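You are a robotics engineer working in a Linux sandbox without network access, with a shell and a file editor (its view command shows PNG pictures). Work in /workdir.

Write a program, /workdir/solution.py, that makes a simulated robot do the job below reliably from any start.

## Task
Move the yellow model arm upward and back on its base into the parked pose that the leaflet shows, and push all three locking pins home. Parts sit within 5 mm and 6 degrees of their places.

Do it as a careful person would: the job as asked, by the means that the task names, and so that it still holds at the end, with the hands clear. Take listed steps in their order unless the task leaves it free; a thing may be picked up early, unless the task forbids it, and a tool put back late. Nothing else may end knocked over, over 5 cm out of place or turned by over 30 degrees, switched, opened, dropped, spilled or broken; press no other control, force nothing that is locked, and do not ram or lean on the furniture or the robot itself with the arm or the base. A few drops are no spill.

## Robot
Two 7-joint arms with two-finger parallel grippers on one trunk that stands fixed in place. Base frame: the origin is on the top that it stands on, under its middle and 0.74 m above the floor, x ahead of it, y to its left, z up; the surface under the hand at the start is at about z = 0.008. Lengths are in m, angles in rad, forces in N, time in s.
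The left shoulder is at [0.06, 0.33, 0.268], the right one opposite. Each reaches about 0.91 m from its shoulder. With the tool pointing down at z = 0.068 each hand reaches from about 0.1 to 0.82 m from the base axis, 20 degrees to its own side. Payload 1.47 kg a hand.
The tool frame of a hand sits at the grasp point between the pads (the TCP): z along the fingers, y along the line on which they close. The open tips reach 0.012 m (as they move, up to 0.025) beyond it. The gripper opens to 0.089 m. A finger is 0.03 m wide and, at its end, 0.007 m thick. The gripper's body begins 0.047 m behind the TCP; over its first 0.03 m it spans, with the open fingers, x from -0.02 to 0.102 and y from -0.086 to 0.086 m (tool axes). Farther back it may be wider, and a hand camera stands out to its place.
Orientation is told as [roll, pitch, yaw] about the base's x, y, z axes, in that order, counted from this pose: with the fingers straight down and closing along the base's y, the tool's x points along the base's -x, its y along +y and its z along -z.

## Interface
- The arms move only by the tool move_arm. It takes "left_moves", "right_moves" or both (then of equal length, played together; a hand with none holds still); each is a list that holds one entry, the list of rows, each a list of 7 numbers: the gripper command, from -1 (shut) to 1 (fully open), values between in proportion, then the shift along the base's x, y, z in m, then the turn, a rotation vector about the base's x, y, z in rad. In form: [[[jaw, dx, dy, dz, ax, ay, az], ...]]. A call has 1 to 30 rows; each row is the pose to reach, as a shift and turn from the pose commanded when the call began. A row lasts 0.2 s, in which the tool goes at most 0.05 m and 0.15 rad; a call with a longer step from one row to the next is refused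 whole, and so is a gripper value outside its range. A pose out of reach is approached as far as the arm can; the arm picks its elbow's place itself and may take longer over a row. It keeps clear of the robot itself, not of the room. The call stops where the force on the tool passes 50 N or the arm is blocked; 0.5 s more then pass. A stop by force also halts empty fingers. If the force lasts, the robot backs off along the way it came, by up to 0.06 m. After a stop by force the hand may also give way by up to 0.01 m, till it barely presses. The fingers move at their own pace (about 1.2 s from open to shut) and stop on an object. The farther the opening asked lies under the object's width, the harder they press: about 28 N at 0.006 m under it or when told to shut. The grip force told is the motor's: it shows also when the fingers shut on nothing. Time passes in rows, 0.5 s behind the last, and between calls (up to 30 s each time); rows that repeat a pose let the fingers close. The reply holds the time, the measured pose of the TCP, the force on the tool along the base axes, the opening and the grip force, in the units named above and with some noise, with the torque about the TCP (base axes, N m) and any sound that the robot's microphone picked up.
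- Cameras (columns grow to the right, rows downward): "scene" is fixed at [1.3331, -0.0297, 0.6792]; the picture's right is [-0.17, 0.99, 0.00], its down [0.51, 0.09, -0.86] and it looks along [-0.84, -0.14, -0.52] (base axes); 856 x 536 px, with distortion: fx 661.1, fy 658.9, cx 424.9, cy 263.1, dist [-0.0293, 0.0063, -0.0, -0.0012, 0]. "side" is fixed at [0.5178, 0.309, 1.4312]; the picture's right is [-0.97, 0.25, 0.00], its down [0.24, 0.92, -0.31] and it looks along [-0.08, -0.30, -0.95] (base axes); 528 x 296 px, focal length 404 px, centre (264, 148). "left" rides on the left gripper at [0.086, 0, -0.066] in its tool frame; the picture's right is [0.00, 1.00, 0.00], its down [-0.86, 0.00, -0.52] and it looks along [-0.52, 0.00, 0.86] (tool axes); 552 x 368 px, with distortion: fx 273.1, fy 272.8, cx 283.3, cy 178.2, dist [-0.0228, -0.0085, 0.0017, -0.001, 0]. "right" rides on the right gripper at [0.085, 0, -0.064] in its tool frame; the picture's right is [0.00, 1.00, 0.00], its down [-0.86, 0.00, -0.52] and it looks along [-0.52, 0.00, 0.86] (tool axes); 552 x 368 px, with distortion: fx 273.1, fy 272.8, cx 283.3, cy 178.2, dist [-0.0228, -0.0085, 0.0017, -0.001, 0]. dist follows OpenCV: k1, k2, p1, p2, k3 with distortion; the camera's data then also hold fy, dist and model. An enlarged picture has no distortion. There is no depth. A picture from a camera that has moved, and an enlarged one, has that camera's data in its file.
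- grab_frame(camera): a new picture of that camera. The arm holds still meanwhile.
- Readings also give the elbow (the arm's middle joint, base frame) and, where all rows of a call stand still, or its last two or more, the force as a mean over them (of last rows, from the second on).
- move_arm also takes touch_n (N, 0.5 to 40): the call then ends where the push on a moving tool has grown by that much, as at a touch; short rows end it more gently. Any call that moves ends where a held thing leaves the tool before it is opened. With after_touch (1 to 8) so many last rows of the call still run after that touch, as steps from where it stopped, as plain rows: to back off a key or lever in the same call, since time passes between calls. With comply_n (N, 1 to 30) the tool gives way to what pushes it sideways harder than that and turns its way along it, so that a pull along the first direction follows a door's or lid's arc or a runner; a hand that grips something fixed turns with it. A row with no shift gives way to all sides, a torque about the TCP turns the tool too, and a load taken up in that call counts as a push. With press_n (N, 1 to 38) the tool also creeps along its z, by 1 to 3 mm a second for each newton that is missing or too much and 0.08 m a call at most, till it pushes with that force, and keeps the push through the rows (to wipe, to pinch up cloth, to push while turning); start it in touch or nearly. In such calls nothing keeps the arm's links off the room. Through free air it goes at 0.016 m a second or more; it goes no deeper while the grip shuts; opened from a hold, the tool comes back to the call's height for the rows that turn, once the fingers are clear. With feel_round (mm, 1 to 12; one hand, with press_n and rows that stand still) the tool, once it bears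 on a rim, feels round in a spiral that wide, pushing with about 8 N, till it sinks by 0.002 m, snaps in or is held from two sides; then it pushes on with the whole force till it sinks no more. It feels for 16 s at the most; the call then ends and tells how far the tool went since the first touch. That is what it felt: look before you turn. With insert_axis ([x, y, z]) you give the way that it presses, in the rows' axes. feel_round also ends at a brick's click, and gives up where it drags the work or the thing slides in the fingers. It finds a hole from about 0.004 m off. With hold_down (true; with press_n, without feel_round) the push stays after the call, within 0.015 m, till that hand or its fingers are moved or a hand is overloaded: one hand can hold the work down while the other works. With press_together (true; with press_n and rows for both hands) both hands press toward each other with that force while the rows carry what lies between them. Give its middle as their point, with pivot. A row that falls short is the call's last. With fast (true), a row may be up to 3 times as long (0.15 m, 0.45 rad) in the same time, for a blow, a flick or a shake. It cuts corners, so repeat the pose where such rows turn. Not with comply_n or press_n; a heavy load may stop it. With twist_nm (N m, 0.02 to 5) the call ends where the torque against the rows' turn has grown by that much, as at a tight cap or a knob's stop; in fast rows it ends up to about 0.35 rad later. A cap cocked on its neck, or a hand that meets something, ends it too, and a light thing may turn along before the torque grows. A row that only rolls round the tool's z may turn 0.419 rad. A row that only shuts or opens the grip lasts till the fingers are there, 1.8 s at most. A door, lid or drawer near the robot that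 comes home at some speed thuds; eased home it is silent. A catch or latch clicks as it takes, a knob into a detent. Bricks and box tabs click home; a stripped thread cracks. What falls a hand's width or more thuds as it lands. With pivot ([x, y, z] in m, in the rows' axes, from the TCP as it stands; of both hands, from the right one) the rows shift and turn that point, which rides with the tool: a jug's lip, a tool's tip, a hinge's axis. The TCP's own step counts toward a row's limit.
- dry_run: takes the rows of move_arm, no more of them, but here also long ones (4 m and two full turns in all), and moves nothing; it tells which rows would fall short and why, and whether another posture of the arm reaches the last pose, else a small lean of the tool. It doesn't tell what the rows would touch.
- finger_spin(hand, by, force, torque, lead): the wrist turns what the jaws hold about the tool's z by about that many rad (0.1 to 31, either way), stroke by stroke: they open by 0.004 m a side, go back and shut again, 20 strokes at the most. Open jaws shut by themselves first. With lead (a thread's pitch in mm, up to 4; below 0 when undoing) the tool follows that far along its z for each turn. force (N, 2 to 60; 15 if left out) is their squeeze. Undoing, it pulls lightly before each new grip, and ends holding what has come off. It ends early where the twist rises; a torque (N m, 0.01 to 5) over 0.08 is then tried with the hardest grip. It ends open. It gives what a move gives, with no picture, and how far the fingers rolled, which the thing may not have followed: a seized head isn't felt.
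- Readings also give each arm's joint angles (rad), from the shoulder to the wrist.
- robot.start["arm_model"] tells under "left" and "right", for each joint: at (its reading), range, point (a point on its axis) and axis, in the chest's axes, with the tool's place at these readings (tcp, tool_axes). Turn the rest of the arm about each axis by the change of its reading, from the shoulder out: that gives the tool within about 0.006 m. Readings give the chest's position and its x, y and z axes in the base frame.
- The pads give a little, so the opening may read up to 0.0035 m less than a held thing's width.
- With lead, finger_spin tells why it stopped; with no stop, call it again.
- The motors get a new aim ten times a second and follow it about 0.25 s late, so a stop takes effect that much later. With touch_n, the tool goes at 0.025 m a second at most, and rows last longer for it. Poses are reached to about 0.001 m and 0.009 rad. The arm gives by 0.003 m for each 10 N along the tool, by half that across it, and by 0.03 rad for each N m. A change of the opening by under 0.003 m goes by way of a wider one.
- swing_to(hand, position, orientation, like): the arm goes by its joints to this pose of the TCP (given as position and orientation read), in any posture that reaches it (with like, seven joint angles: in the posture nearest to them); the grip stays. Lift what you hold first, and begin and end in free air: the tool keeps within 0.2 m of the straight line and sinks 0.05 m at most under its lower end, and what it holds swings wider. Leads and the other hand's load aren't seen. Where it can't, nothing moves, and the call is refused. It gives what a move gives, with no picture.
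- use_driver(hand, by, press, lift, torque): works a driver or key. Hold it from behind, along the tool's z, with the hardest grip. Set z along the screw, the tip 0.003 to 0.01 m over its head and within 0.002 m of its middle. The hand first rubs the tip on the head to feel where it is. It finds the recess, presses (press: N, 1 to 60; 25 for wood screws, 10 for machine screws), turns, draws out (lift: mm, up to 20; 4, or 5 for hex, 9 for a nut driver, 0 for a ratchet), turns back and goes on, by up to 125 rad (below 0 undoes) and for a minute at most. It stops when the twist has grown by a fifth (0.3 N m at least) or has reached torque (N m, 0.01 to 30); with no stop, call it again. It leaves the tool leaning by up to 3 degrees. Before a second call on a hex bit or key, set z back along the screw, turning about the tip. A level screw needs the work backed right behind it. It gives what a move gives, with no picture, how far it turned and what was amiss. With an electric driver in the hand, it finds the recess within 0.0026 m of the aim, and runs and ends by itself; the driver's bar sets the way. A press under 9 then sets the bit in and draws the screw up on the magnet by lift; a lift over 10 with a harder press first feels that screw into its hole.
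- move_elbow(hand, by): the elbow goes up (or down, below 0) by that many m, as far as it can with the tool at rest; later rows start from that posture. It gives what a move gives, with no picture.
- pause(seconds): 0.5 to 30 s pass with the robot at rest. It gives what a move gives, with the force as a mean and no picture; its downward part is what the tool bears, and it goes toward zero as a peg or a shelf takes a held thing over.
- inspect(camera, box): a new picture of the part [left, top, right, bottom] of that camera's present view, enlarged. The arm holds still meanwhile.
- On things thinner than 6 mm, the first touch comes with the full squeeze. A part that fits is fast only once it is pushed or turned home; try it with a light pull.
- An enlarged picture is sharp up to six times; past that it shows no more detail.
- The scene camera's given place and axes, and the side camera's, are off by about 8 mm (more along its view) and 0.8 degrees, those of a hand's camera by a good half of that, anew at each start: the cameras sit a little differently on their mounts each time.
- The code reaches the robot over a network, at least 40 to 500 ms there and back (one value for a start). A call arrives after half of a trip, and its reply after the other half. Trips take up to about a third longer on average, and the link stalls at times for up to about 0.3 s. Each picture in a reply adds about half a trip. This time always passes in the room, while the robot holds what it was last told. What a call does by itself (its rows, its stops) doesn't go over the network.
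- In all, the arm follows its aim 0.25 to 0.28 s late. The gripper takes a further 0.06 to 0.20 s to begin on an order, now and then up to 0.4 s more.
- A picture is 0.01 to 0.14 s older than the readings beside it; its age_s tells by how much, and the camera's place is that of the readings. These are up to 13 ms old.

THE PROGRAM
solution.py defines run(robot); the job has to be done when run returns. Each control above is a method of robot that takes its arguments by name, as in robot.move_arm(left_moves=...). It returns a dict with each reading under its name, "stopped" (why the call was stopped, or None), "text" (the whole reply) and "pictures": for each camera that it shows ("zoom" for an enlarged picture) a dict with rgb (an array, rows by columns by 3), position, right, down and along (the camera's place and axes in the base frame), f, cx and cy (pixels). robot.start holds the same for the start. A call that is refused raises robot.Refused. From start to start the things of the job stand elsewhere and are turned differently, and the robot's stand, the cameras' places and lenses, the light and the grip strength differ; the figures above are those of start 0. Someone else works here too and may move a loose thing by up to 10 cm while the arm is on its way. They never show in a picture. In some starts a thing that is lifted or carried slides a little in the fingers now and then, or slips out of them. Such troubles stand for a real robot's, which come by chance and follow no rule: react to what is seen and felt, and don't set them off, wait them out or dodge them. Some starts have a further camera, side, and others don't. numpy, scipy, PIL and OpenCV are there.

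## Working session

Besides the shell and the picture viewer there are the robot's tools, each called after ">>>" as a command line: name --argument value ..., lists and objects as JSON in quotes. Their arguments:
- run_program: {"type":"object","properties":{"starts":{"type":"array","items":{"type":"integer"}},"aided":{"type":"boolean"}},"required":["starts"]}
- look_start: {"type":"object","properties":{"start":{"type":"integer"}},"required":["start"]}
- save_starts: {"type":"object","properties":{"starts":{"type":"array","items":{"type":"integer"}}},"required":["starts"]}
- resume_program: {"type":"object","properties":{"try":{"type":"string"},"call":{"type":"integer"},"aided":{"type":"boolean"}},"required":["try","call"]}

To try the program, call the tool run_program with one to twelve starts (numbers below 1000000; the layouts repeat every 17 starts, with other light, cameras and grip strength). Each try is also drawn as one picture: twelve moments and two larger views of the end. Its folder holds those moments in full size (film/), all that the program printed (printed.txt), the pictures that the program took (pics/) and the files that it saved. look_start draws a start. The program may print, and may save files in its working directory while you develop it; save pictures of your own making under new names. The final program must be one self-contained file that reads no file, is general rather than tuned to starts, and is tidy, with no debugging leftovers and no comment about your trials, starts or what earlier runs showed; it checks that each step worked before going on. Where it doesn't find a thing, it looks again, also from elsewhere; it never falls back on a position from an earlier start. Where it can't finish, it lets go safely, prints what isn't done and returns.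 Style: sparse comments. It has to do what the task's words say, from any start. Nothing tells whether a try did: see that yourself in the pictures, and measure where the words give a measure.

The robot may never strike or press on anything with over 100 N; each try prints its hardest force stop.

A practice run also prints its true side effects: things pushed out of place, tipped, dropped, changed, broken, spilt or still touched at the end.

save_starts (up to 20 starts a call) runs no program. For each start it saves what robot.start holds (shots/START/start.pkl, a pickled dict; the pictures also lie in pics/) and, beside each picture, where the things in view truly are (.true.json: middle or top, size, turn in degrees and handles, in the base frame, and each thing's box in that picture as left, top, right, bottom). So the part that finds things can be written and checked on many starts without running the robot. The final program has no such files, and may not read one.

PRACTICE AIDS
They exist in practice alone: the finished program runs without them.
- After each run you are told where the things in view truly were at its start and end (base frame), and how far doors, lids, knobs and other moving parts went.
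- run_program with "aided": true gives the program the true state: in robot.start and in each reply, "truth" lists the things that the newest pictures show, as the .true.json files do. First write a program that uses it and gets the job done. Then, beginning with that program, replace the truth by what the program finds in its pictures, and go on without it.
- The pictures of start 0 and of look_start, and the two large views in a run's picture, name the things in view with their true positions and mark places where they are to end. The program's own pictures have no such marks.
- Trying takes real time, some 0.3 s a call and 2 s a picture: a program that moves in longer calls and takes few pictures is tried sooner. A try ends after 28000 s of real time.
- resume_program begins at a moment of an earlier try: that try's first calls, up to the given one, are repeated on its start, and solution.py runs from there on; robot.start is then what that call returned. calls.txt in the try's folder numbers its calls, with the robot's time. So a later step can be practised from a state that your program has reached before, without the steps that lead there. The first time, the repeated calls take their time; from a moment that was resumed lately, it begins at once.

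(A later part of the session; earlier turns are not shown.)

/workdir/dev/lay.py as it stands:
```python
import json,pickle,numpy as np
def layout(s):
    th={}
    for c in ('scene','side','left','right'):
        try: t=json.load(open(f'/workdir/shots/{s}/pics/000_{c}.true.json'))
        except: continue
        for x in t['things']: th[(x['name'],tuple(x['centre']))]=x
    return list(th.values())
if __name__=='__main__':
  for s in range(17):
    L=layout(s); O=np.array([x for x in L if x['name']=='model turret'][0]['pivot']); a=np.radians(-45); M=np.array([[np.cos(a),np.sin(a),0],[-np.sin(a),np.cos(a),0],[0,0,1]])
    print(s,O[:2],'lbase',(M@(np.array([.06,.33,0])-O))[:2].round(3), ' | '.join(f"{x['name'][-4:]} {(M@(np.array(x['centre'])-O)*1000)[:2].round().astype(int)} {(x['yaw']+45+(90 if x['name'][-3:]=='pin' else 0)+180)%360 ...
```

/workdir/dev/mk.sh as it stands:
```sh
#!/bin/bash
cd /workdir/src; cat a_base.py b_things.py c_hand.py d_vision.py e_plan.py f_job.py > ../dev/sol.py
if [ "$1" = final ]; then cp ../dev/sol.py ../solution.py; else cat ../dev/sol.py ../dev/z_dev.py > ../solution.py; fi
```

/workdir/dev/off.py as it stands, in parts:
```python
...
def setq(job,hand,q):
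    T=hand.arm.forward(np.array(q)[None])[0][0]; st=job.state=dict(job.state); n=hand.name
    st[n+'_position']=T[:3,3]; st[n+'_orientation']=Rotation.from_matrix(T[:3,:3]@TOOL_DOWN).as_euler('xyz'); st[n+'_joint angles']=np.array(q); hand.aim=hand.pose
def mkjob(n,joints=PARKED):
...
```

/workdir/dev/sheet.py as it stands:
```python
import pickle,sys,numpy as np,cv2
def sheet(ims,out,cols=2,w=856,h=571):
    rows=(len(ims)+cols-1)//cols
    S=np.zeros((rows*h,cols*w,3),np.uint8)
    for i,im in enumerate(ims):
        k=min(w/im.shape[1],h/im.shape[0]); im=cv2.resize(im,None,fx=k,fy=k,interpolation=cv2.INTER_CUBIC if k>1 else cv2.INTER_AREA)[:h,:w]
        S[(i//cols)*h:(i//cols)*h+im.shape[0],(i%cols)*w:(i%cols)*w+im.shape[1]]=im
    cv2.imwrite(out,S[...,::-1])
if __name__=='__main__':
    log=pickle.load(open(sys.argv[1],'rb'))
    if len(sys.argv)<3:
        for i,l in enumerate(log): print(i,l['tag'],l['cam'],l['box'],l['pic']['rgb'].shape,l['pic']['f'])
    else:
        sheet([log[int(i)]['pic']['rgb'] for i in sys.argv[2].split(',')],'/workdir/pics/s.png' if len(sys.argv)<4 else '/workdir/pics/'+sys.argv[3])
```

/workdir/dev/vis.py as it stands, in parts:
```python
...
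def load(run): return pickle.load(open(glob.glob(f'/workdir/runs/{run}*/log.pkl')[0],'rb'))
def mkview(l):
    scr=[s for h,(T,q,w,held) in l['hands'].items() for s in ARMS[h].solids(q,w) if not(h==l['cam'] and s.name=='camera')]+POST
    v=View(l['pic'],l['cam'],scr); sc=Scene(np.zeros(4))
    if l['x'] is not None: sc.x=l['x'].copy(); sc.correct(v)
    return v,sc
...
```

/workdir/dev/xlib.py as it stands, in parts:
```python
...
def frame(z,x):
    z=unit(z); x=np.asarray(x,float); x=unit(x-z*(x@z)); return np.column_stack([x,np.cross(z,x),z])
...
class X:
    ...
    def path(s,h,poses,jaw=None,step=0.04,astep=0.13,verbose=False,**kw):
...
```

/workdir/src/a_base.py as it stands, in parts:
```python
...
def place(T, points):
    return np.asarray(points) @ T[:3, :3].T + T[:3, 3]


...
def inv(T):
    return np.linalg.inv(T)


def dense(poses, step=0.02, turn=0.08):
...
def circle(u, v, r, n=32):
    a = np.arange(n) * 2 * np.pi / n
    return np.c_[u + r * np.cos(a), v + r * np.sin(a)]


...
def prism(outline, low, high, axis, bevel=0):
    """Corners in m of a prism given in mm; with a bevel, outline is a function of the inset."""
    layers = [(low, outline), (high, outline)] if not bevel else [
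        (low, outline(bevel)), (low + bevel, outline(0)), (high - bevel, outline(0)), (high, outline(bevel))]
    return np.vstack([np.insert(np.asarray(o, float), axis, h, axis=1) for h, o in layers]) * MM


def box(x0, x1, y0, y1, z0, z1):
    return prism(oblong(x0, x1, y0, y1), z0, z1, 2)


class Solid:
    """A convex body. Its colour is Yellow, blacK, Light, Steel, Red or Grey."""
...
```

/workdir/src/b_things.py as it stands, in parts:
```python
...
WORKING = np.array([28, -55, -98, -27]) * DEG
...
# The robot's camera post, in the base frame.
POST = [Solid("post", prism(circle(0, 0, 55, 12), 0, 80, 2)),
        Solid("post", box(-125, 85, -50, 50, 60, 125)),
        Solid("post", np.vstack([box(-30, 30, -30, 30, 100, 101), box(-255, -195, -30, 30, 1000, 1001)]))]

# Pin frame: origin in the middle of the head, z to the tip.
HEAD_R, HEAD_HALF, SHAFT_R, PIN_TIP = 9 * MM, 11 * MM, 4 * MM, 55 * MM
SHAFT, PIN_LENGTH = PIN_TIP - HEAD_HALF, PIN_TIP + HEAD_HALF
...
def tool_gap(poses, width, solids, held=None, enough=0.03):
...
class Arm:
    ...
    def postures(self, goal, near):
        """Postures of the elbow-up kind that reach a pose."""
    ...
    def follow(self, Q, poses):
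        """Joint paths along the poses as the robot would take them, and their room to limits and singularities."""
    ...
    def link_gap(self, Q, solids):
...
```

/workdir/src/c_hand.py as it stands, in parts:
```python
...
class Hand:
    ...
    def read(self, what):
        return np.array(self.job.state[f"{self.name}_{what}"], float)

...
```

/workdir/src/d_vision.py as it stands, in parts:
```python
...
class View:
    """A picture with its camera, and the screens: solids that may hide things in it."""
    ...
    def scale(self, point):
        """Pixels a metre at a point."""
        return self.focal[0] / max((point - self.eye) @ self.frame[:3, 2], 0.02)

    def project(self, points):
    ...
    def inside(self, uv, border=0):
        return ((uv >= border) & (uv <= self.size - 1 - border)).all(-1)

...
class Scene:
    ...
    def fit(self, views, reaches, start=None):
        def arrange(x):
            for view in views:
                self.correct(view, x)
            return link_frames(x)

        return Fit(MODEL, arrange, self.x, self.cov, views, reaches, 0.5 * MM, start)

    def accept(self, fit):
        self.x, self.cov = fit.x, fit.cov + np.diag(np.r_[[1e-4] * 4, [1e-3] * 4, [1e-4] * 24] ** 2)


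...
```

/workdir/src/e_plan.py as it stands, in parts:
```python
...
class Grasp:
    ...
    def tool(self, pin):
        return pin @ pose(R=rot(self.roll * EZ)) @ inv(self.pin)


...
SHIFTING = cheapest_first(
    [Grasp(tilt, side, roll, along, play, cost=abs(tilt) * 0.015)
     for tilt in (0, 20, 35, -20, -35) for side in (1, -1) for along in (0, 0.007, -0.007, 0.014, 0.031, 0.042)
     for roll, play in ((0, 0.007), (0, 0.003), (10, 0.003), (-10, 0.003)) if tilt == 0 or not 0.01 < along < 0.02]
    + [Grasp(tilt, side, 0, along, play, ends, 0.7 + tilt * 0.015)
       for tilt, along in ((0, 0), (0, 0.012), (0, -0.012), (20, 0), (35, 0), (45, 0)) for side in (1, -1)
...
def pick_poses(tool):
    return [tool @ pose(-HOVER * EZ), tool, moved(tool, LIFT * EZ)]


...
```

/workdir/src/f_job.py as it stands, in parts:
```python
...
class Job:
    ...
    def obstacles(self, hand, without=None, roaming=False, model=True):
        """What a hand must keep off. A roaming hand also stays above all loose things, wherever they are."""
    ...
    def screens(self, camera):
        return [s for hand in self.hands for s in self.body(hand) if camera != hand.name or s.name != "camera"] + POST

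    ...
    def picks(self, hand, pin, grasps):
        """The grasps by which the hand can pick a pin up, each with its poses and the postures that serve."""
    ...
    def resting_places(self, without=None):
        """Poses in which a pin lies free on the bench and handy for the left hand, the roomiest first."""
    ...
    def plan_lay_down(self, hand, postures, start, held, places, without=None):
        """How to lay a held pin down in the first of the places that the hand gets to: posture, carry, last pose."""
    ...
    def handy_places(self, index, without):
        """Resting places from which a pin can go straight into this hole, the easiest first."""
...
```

View /workdir/shots/4/pics/000_scene.png

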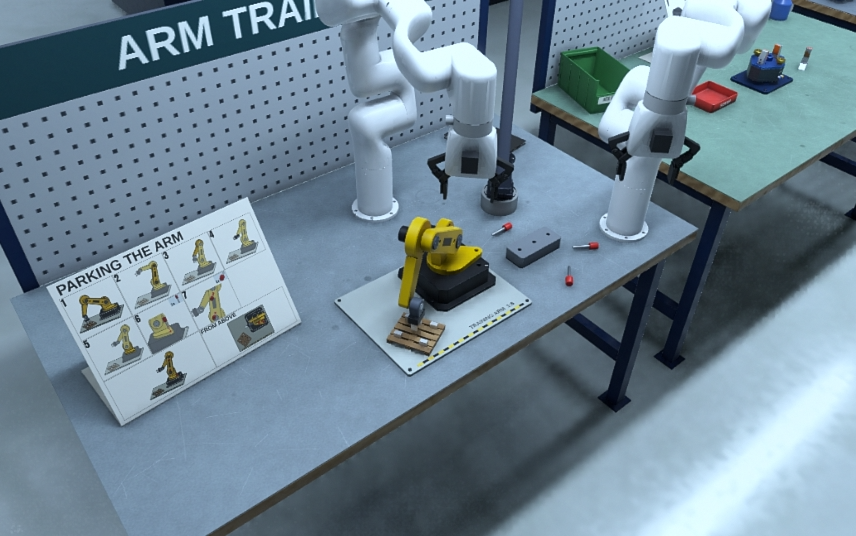

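```bash
cd /workdir/dev; cat > t8.py <<'EOF'
from off import *
n=int(sys.argv[1]); job=mkjob(n); 
pins=sorted(job.pins,key=lambda P: np.linalg.norm(place(inv(job.model),P[:3,3])[:2]-[-.253,-.058]))
pin=pins[0]; job.pins=[pin]
job.entered={0:SHAFT,1:SHAFT}
for hand in job.hands:
    if hand is job.right: setq(job,job.left,[1.2,0,0,1.4,0,1.4,0])
    t=time.time()
    L=list(job.picks(hand,pin,SHIFTING)); print(hand.name,len(L),time.time()-t)
    if L:
        pl=job.handy_places(2,pin); print('places',len(pl), len(list(job.resting_places(pin))))
        for g,poses,opt in L[:10]:
            lifted=np.array([l for _,_,l in opt]); print(g.cost, job.plan_lay_down(hand,lifted,poses[2],g.pin,pl,pin) is not None)
EOF
OMP_NUM_THREADS=1 python t8.py 4
```

```text
left 0 0.37018752098083496
right 0 0.25546813011169434
```

```bash
cd /workdir/dev; cat >> t8.py <<'EOF'
setq(job,job.left,[1.2,0,0,1.4,0,1.4,0])
for hand in job.hands:
  solids=job.obstacles(hand,without=pin)+[hand.arm.column]
  from collections import Counter
  C=Counter()
  for g in SHIFTING:
    poses=pick_poses(g.tool(pin))
    worst=min(((tool_gap(dense(poses[:2],.01),g.opening,[s]).min(),s.name) for s in solids))
    if worst[0]>0.0006:
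        Q=hand.arm.postures(poses[0],hand.joints)
        paths,room=hand.arm.follow(Q,dense(poses,.035,.15)) if len(Q) else (None,np.array([]))
        C['clear',len(Q)>0, bool((room>.06).any())]+=1
        if (room>.06).any():
            p=paths[room>.06].reshape(-1,7); print(hand.name,g.cost, sorted((round(hand.arm.link_gap(p,[s]).reshape((room>.06).sum(),-1).min(1).max(),3),s.name) for s in solids)[:3])
    else: C[worst[1]]+=1
  print(hand.name,C)
EOF
OMP_NUM_THREADS=1 python t8.py 4 | cut -c1-200 | tail -40
```

```text
left 0 0.3631324768066406
right 0 0.24670863151550293
left 1.475 [(np.float64(-0.017), 'column'), (np.float64(0.047), 'rack'), (np.float64(0.059), 'post')]
left 1.775 [(np.float64(-0.017), 'column'), (np.float64(0.047), 'rack'), (np.float64(0.059), 'post')]
left Counter({'post': 219, 'elbow': 20, 'upper': 8, 'rack': 4, ('clear', True, True): 2, 'block': 2, 'motor': 1})
right 1.475 [(np.float64(-0.042), 'linkage'), (np.float64(-0.03), 'column'), (np.float64(-0.023), 'pad')]
right 1.775 [(np.float64(-0.042), 'linkage'), (np.float64(-0.03), 'column'), (np.float64(-0.023), 'pad')]
right Counter({'post': 219, 'elbow': 20, 'upper': 8, 'rack': 4, ('clear', True, True): 2, 'block': 2, 'motor': 1})
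```

```bash
cd /workdir/dev; cat vis.py; cat > t9.py <<'EOF'
from off import *
from vis import *
import os
tiles=[]
for n in (4,0,21,2,8,14):
    job=mkjob(n,WORKING)
    for cam in ('scene','side'):
        if cam not in job.lenses: continue
        v=job.lenses[cam]; c=v.project(np.array([0,0,.08])); k=6 if cam=='scene' else 8; h=240/k
        M=np.array([[k,0,-k*(c[0]-h)],[0,k,-k*(c[1]-h)]])
        im=cv2.warpAffine(np.clip((v.rgb/255)**.6*255,0,255).astype('u1'),M,(480,480),flags=cv2.INTER_CUBIC)
        for s in POST:
            uv=(v.project(s.corners)-c+h)*k; cv2.polylines(im,[cv2.convexHull(np.int32(uv))],True,(255,0,0),1)
        tiles.append(im)
while len(tiles)%4: tiles.append(tiles[0]*0)
cv2.imwrite('/workdir/pics/s.png',np.vstack([np.hstack(tiles[i:i+4]) for i in range(0,len(tiles),4)])[:,:,::-1])
EOF
python t9.py
```

```text
import pickle,glob,numpy as np,cv2,sol
from sol import *
from sheet import sheet
np.set_printoptions(precision=1,suppress=True,linewidth=200)
ST=pickle.load(open('/workdir/shots/0/start.pkl','rb')); ARMS={h:Arm(ST,h) for h in HANDS}
def load(run): return pickle.load(open(glob.glob(f'/workdir/runs/{run}*/log.pkl')[0],'rb'))
def mkview(l):
    scr=[s for h,(T,q,w,held) in l['hands'].items() for s in ARMS[h].solids(q,w) if not(h==l['cam'] and s.name=='camera')]+POST
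    v=View(l['pic'],l['cam'],scr); sc=Scene(np.zeros(4))
    if l['x'] is not None: sc.x=l['x'].copy(); sc.correct(v)
    return v,sc
def draw(v,solids,im=None,col=(0,255,0),k=1):
    im=cv2.resize(v.rgb.astype('u1'),None,fx=k,fy=k,interpolation=cv2.INTER_CUBIC) if im is None else im
    for s in solids:
        h=cv2.convexHull(np.float32((v.project(s.corners)+.5)*k-.5)); cv2.polylines(im,[np.int32(h*16)],True,col,1,cv2.LINE_AA,4)
    return im
def pinerr(l,P):
    c=place(P,.022*EZ); T=[t for t in l['truth'] or [] if t['name']=='locking pin']
    if not T: return ''
    t=min(T,key=lambda t:np.linalg.norm(t['centre']-c)); return f"err {(c-t['centre'])*1000} tilt {np.arccos(abs(P[2,2]))/DEG:.1f}/{t['tilt']} yaw {(np.arctan2(P[1,2],P[0,2])/DEG-90-t['yaw']+90)%180-90:.1f}"
def sups(v,P): f=fit_pin(v,P,(.002,.001,.002,.012,.05),(3,2))[1]; return [round(float(f.support(n)),2) for n in('head','shaft','tip')]
```

View /workdir/pics/s.png

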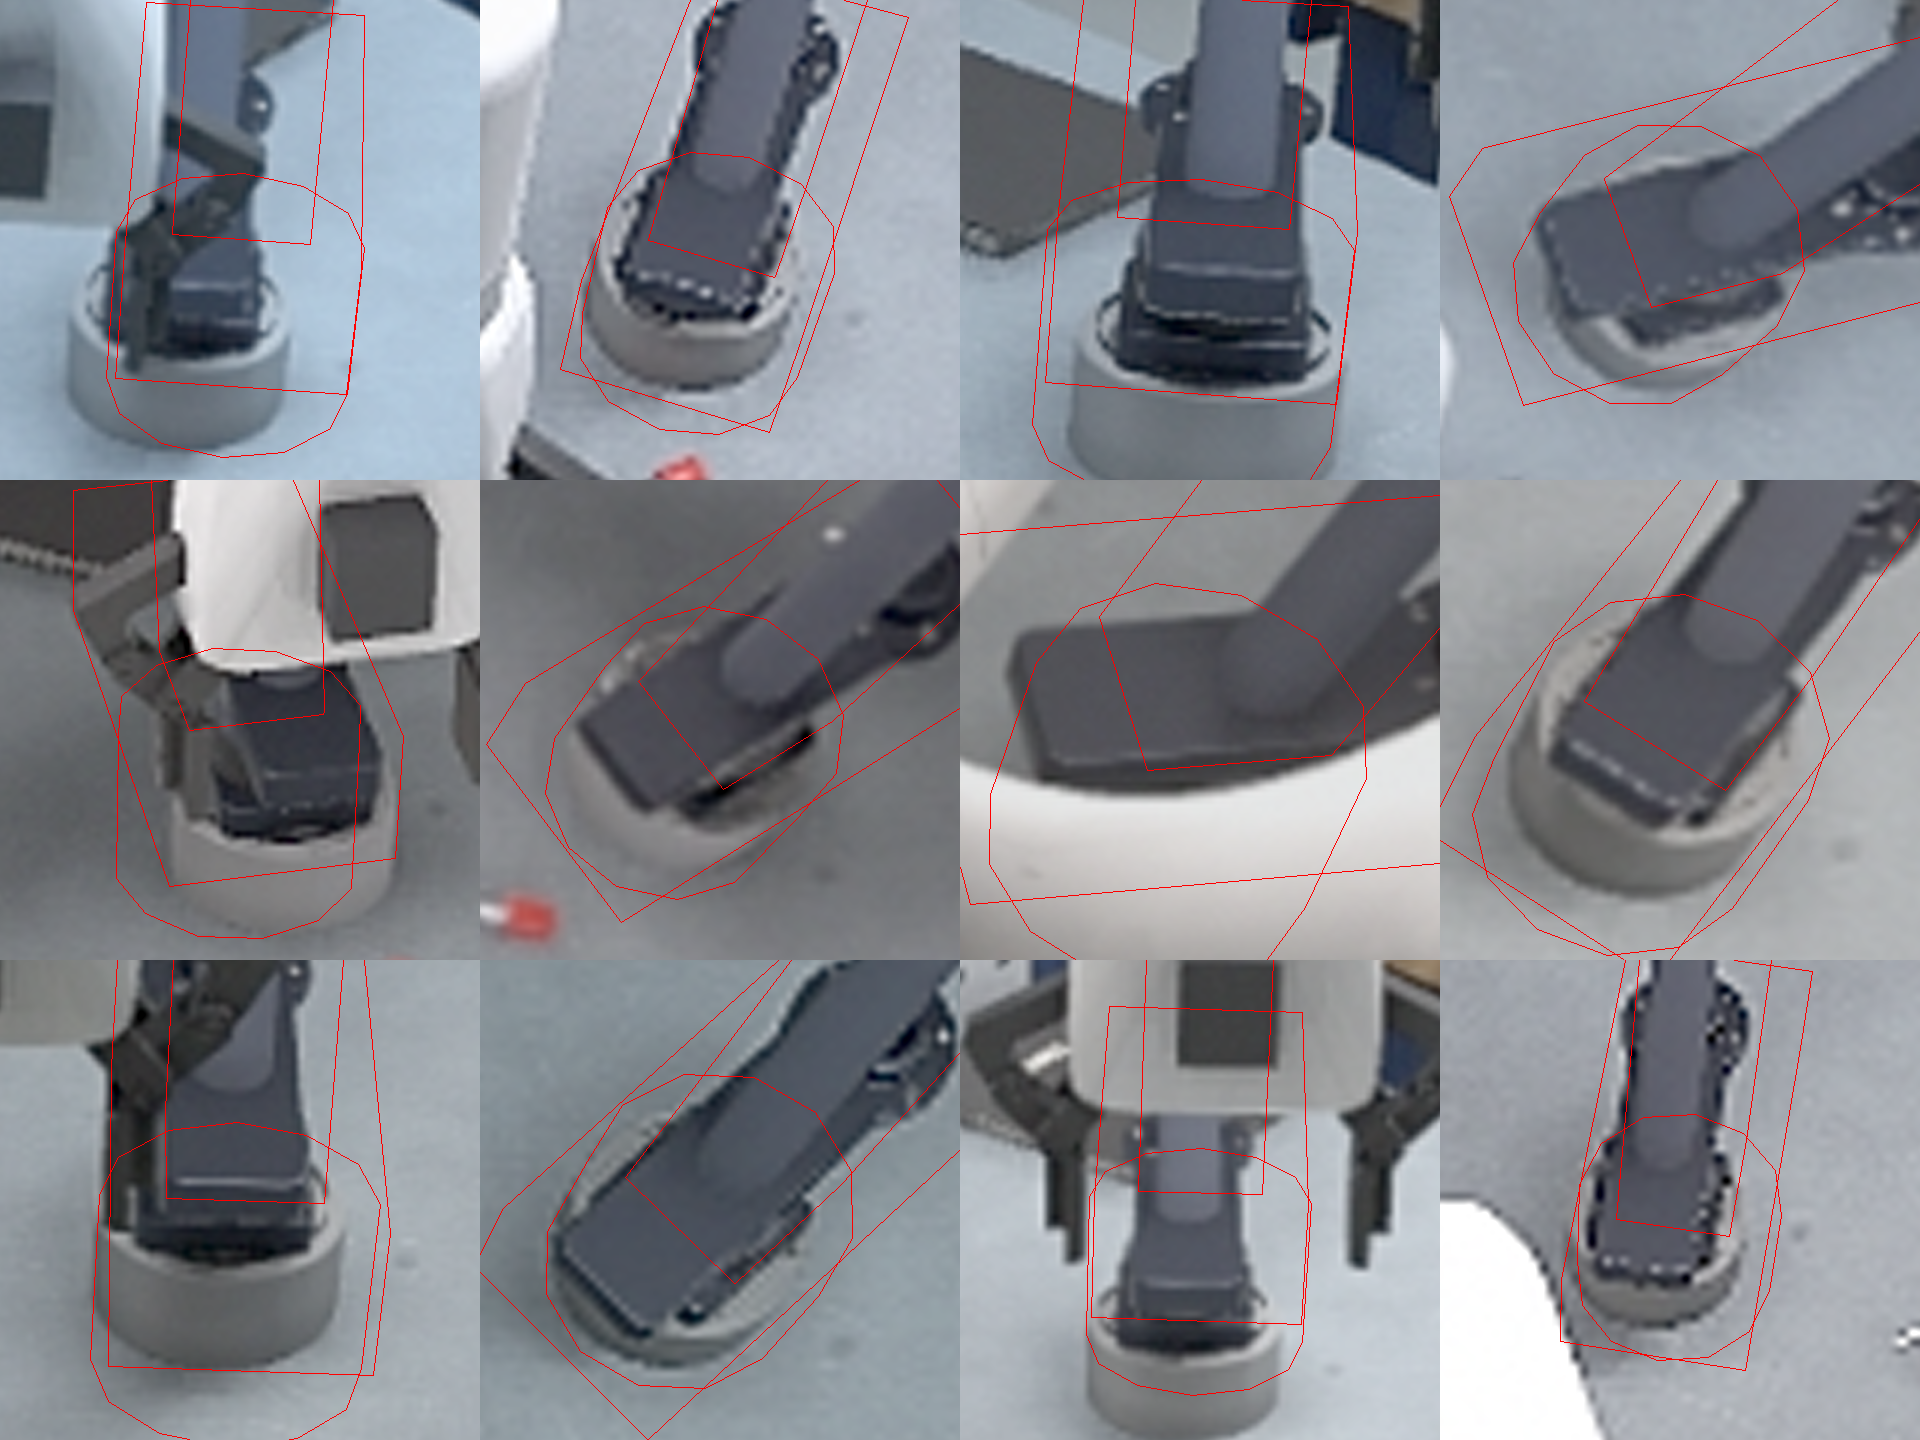

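```bash
cd /workdir/dev; cat > t9.py <<'EOF'
from vis import *
tiles=[]
for run in ('011','012','013','014_start2','014_start5'):
  for i,l in enumerate(load(run)):
    if l['cam']!='left': continue
    v,sc=mkview(l); P=np.array([[.06,0,.1],[0,0,.02]])
    if v.inside(v.project(P),10).all() and ((P-v.eye)@v.frame[:3,2]>.05).all():
        print(run,i,l['tag'],v.eye*1000,v.size,v.scale(P[0]))
EOF
python t9.py
```

```text
012 35 scan [190.8 123.  366.2] [552 368] 979.3123153818626
012 38 scan [187.1 122.5 365.9] [552 368] 981.2469257143362
012 40 scan [214.  -80.3 356.4] [552 368] 1054.648792677518
014_start2 12 look_at_model [608.8 -72.6 186.5] [552 372] 659.7712839019888
014_start2 36 scan [258.    8.9 155.4] [552 368] 1643.6142887195117
014_start2 44 look_at_model [389.9 224.5 312.4] [552 368] 782.7426296874655
014_start5 21 scan [210.6 -77.9 359.7] [552 368] 1039.010062344449
```

```bash
cd /workdir/dev; cat > t9.py <<'EOF'
from off import *
from vis import *
import os
if not os.path.exists('post.pkl'):
    V=[]
    for n in (4,0,21,2,8,14,19,25,31):
        job=mkjob(n,WORKING); views=[View(p,name,job.screens(name)) for name,p in job.robot.start['pictures'].items()]
        sc=job.scene; sc.cov[:4,:4]*=1e-4; sc.accept(sc.fit(views,(16,12,10,8,6,4,3,2,2)))
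        V+=[v for v in views if v.camera=='side' or v.camera=='scene' and n in (0,21,8,14)]
    for run,i in (('012',35),('012',40),('014_start2',36),('014_start2',44),('014_start2',12),('014_start5',21)): V.append(mkview(load(run)[i])[0])
    pickle.dump(V,open('post.pkl','wb'))
V=pickle.load(open('post.pkl','rb'))
POST=[Solid("post", prism(circle(0, 0, 45, 16), 0, 40, 2)),
      Solid("post", box(-110, 55, -32, 32, 40, 95)),
      Solid("post", np.vstack([box(-20, 20, -20, 20, 90, 91), box(-245, -205, -20, 20, 1000, 1001)]))]
tiles=[]
for v in V[:4]+V[-8:]:
    c=v.project(np.array([0,0,.08])); k=2200/v.scale(np.array([0,0,.08])); h=240/k
    M=np.array([[k,0,-k*(c[0]-h)],[0,k,-k*(c[1]-h)]])
    im=cv2.warpAffine(np.clip((v.rgb/255)**.6*255,0,255).astype('u1'),M,(480,480),flags=cv2.INTER_CUBIC)
    for s in POST:
        uv=(v.project(s.corners)-c+h)*k; cv2.polylines(im,[cv2.convexHull(np.int32(uv))],True,(255,0,0),1)
    tiles.append(im)
cv2.imwrite('/workdir/pics/s.png',np.vstack([np.hstack(tiles[i:i+4]) for i in range(0,len(tiles),4)])[:,:,::-1])
EOF
python t9.py
```

```text
(no output)
```

View /workdir/pics/s.png

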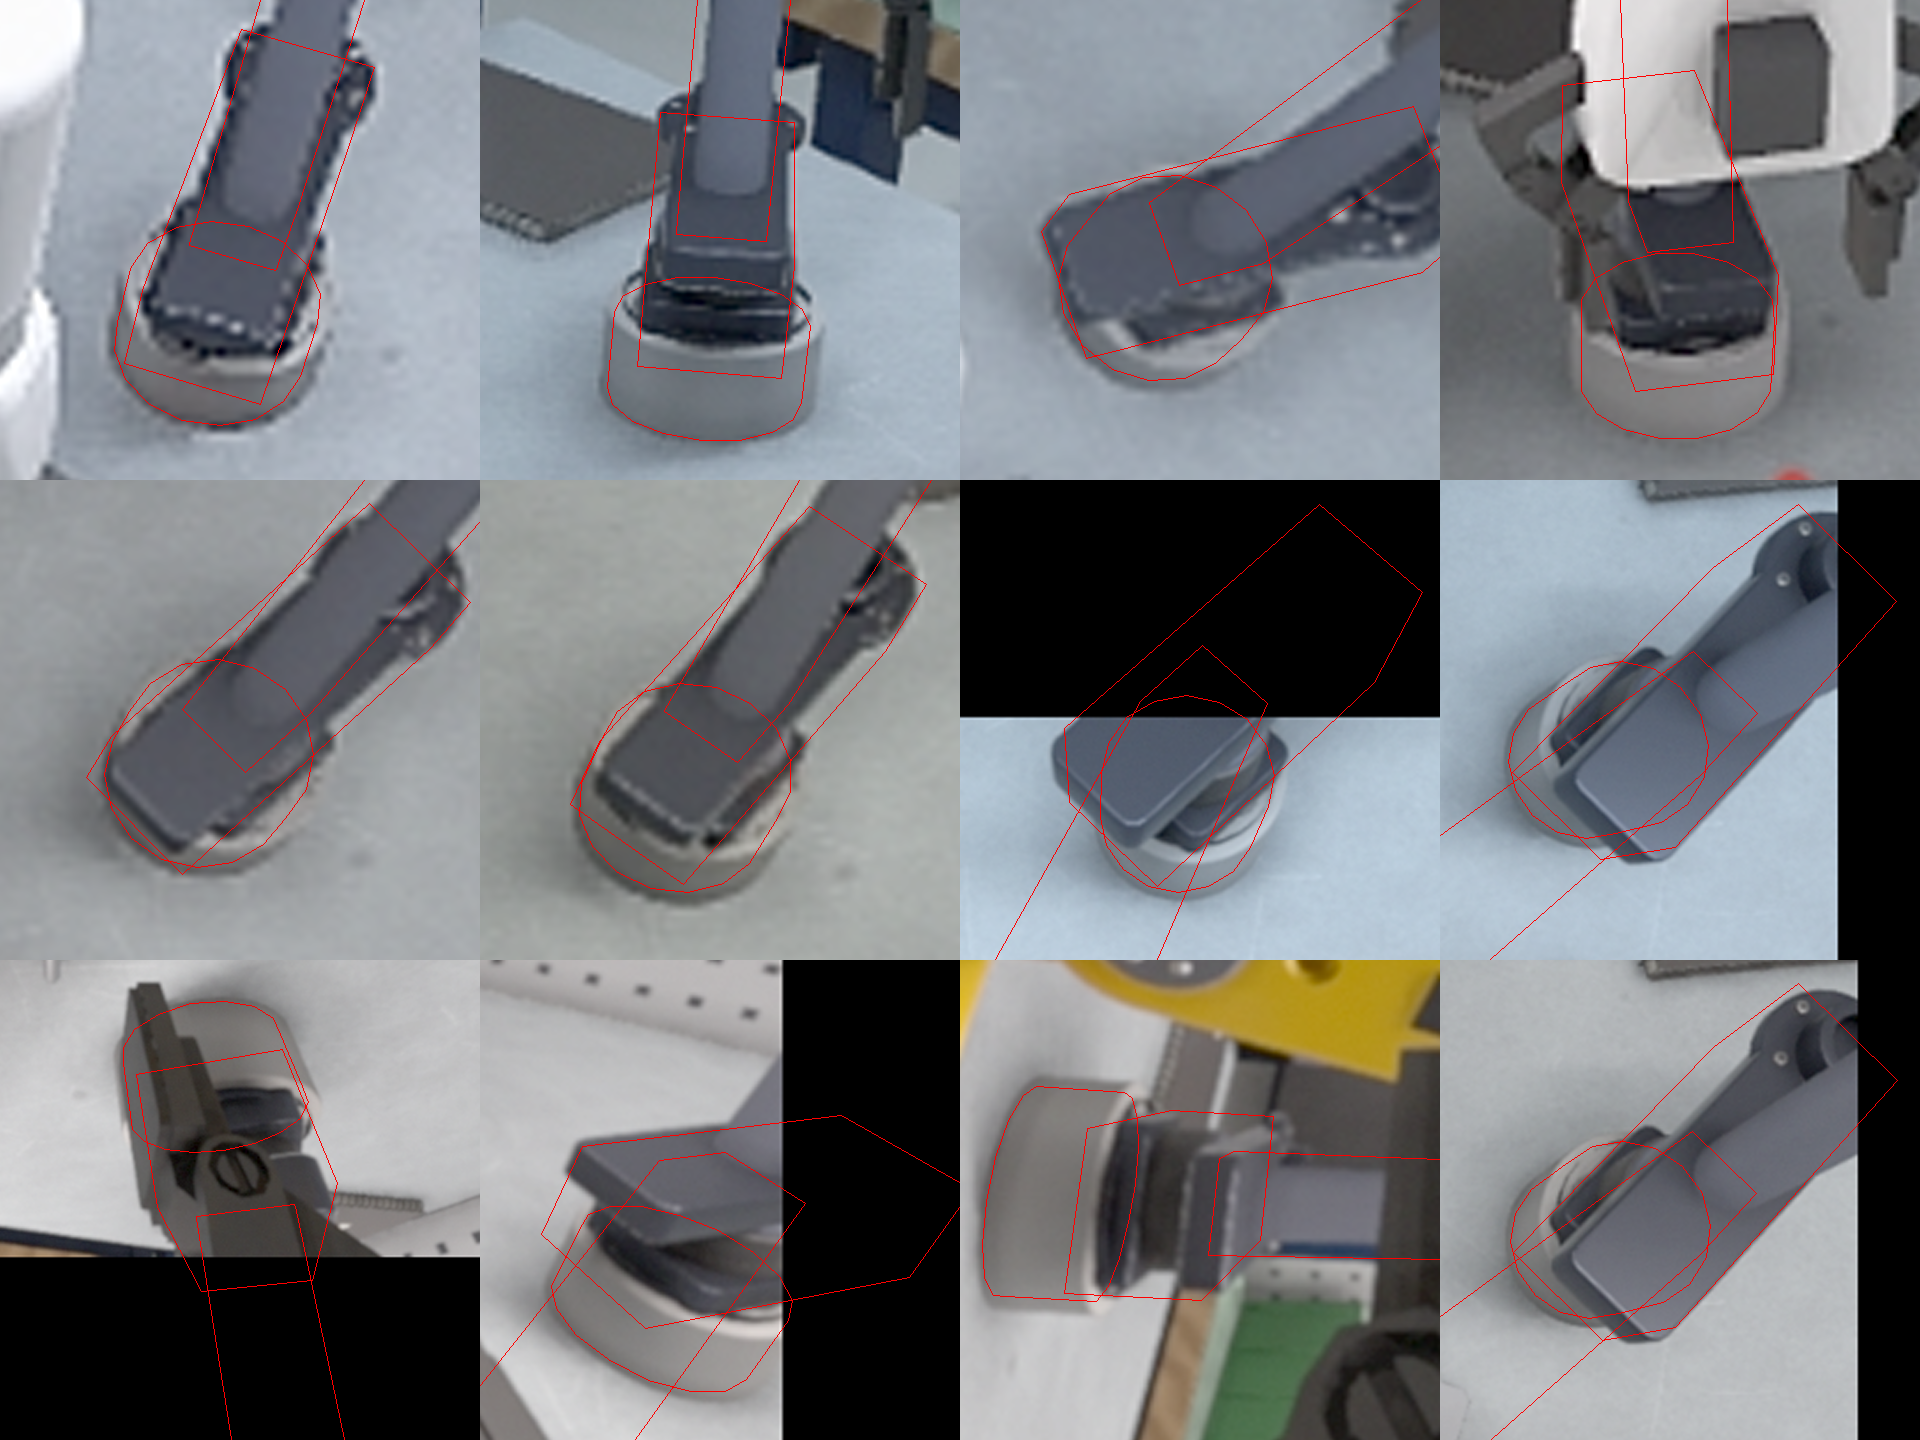

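```bash
cd /workdir; python - <<'EOF'
import re
p='src/b_things.py'; s=open(p).read()
a=s.index('POST = ['); b=s.index('# Pin frame')
s=s[:a]+'''POST = [Solid("post", prism(circle(0, 0, 52, 16), 0, 56, 2)),
        Solid("post", box(-120, 66, -34, 34, 55, 95)),
        Solid("post", np.vstack([box(-30, 15, -21, 21, 90, 91), box(-255, -195, -30, 30, 1000, 1001)]))]

'''+s[b:]
open(p,'w').write(s)
EOF
dev/mk.sh; cd dev; export OMP_NUM_THREADS=1; (python sim.py 0 1 2 3 4 5 6 7 8 > /tmp/a.txt &  python sim.py 9 10 11 12 13 14 15 16 > /tmp/b.txt; wait); cat /tmp/a.txt /tmp/b.txt | cut -c1-220
```

```text
0 None ok 10s L(-211,153,16) L(-360,6,-135) L(-202,-83,149) 
1 None ok 23s L(-197,116,103) L(-271,-36,178)shiftE1.1 L(-180,160,180) L(-102,-133,180)shift0.3 L(-180,160,-90) 
2 None ok 5s L(-145,167,163) L(-228,143,164) L(-235,-15,-153) 
3 None ok 31s L(-182,-134,-27)shift0.0 L(-160,180,180) L(-216,127,-4)shift0.0 L(-180,160,180) R(-118,22,91)shiftE1.1 L(-180,160,180) 
4 None ok 8s L(-222,188,-137) L(-372,134,-32)shift0.5 L(-180,160,90) L(-253,-58,1)shift1.7 L(-180,160,-90) 
5 None ok 3s L(-167,104,77) L(-343,173,132) L(-194,-121,70)shift0.3 L(-260,120,-90) 
6 None ok 5s L(-192,-99,67) L(-154,115,167)shift0.0 L(-260,160,-135) L(-322,-62,-33)shift0.9 L(-260,160,-90) 
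7 None ok 5s L(-210,192,-169) L(-297,180,-15)shift0.0 L(-260,160,-135) L(-143,-61,-111)shift0.3 L(-260,160,-90) 
8 None ok 5s L(-221,159,-168) L(-168,-87,-3)shift0.0 L(-180,160,-90) L(-392,151,-7)shift0.8 L(-180,160,90) 
9 None ok 4s L(-211,233,-87) L(-234,182,-74) L(-345,141,91) 
10 None ok 7s L(-195,153,93) L(-124,118,-52) L(-394,12,-55)shiftE1.1 L(-180,160,135) 
11 None ok 8s L(-149,139,10) L(-338,186,-91) L(-231,-34,155) 
12 None ok 6s L(-354,36,109) L(-212,-135,-132) L(-402,22,-33)shift0.3 L(-260,160,-90) 
13 None ok 7s L(-171,-47,-114) L(-285,-64,-167) L(-181,3,-145)shift1.2 L(-260,160,-90) 
14 None ok 7s L(-176,123,148) L(-321,124,30)shift0.3 L(-180,160,180) L(-434,-10,-14)shift0.3 L(-180,160,90) 
15 None ok 4s L(-141,-20,63) L(-281,270,-113) L(-349,46,-132) 
16 None ok 8s L(-206,-55,34) L(-295,151,87) L(-185,128,2) 
```

```bash
cd /workdir/dev; export OMP_NUM_THREADS=1; mkdir -p /tmp/s1; cp sol.py sim.py off.py lay.py /tmp/s1/; cd /tmp/s1; nohup nice python sim.py $(for s in 1 2 3 4 5 6; do for n in $(seq 0 16); do echo $n:$s; done; done) > /tmp/disp.txt 2>&1 &
echo started
```

```text
started
```

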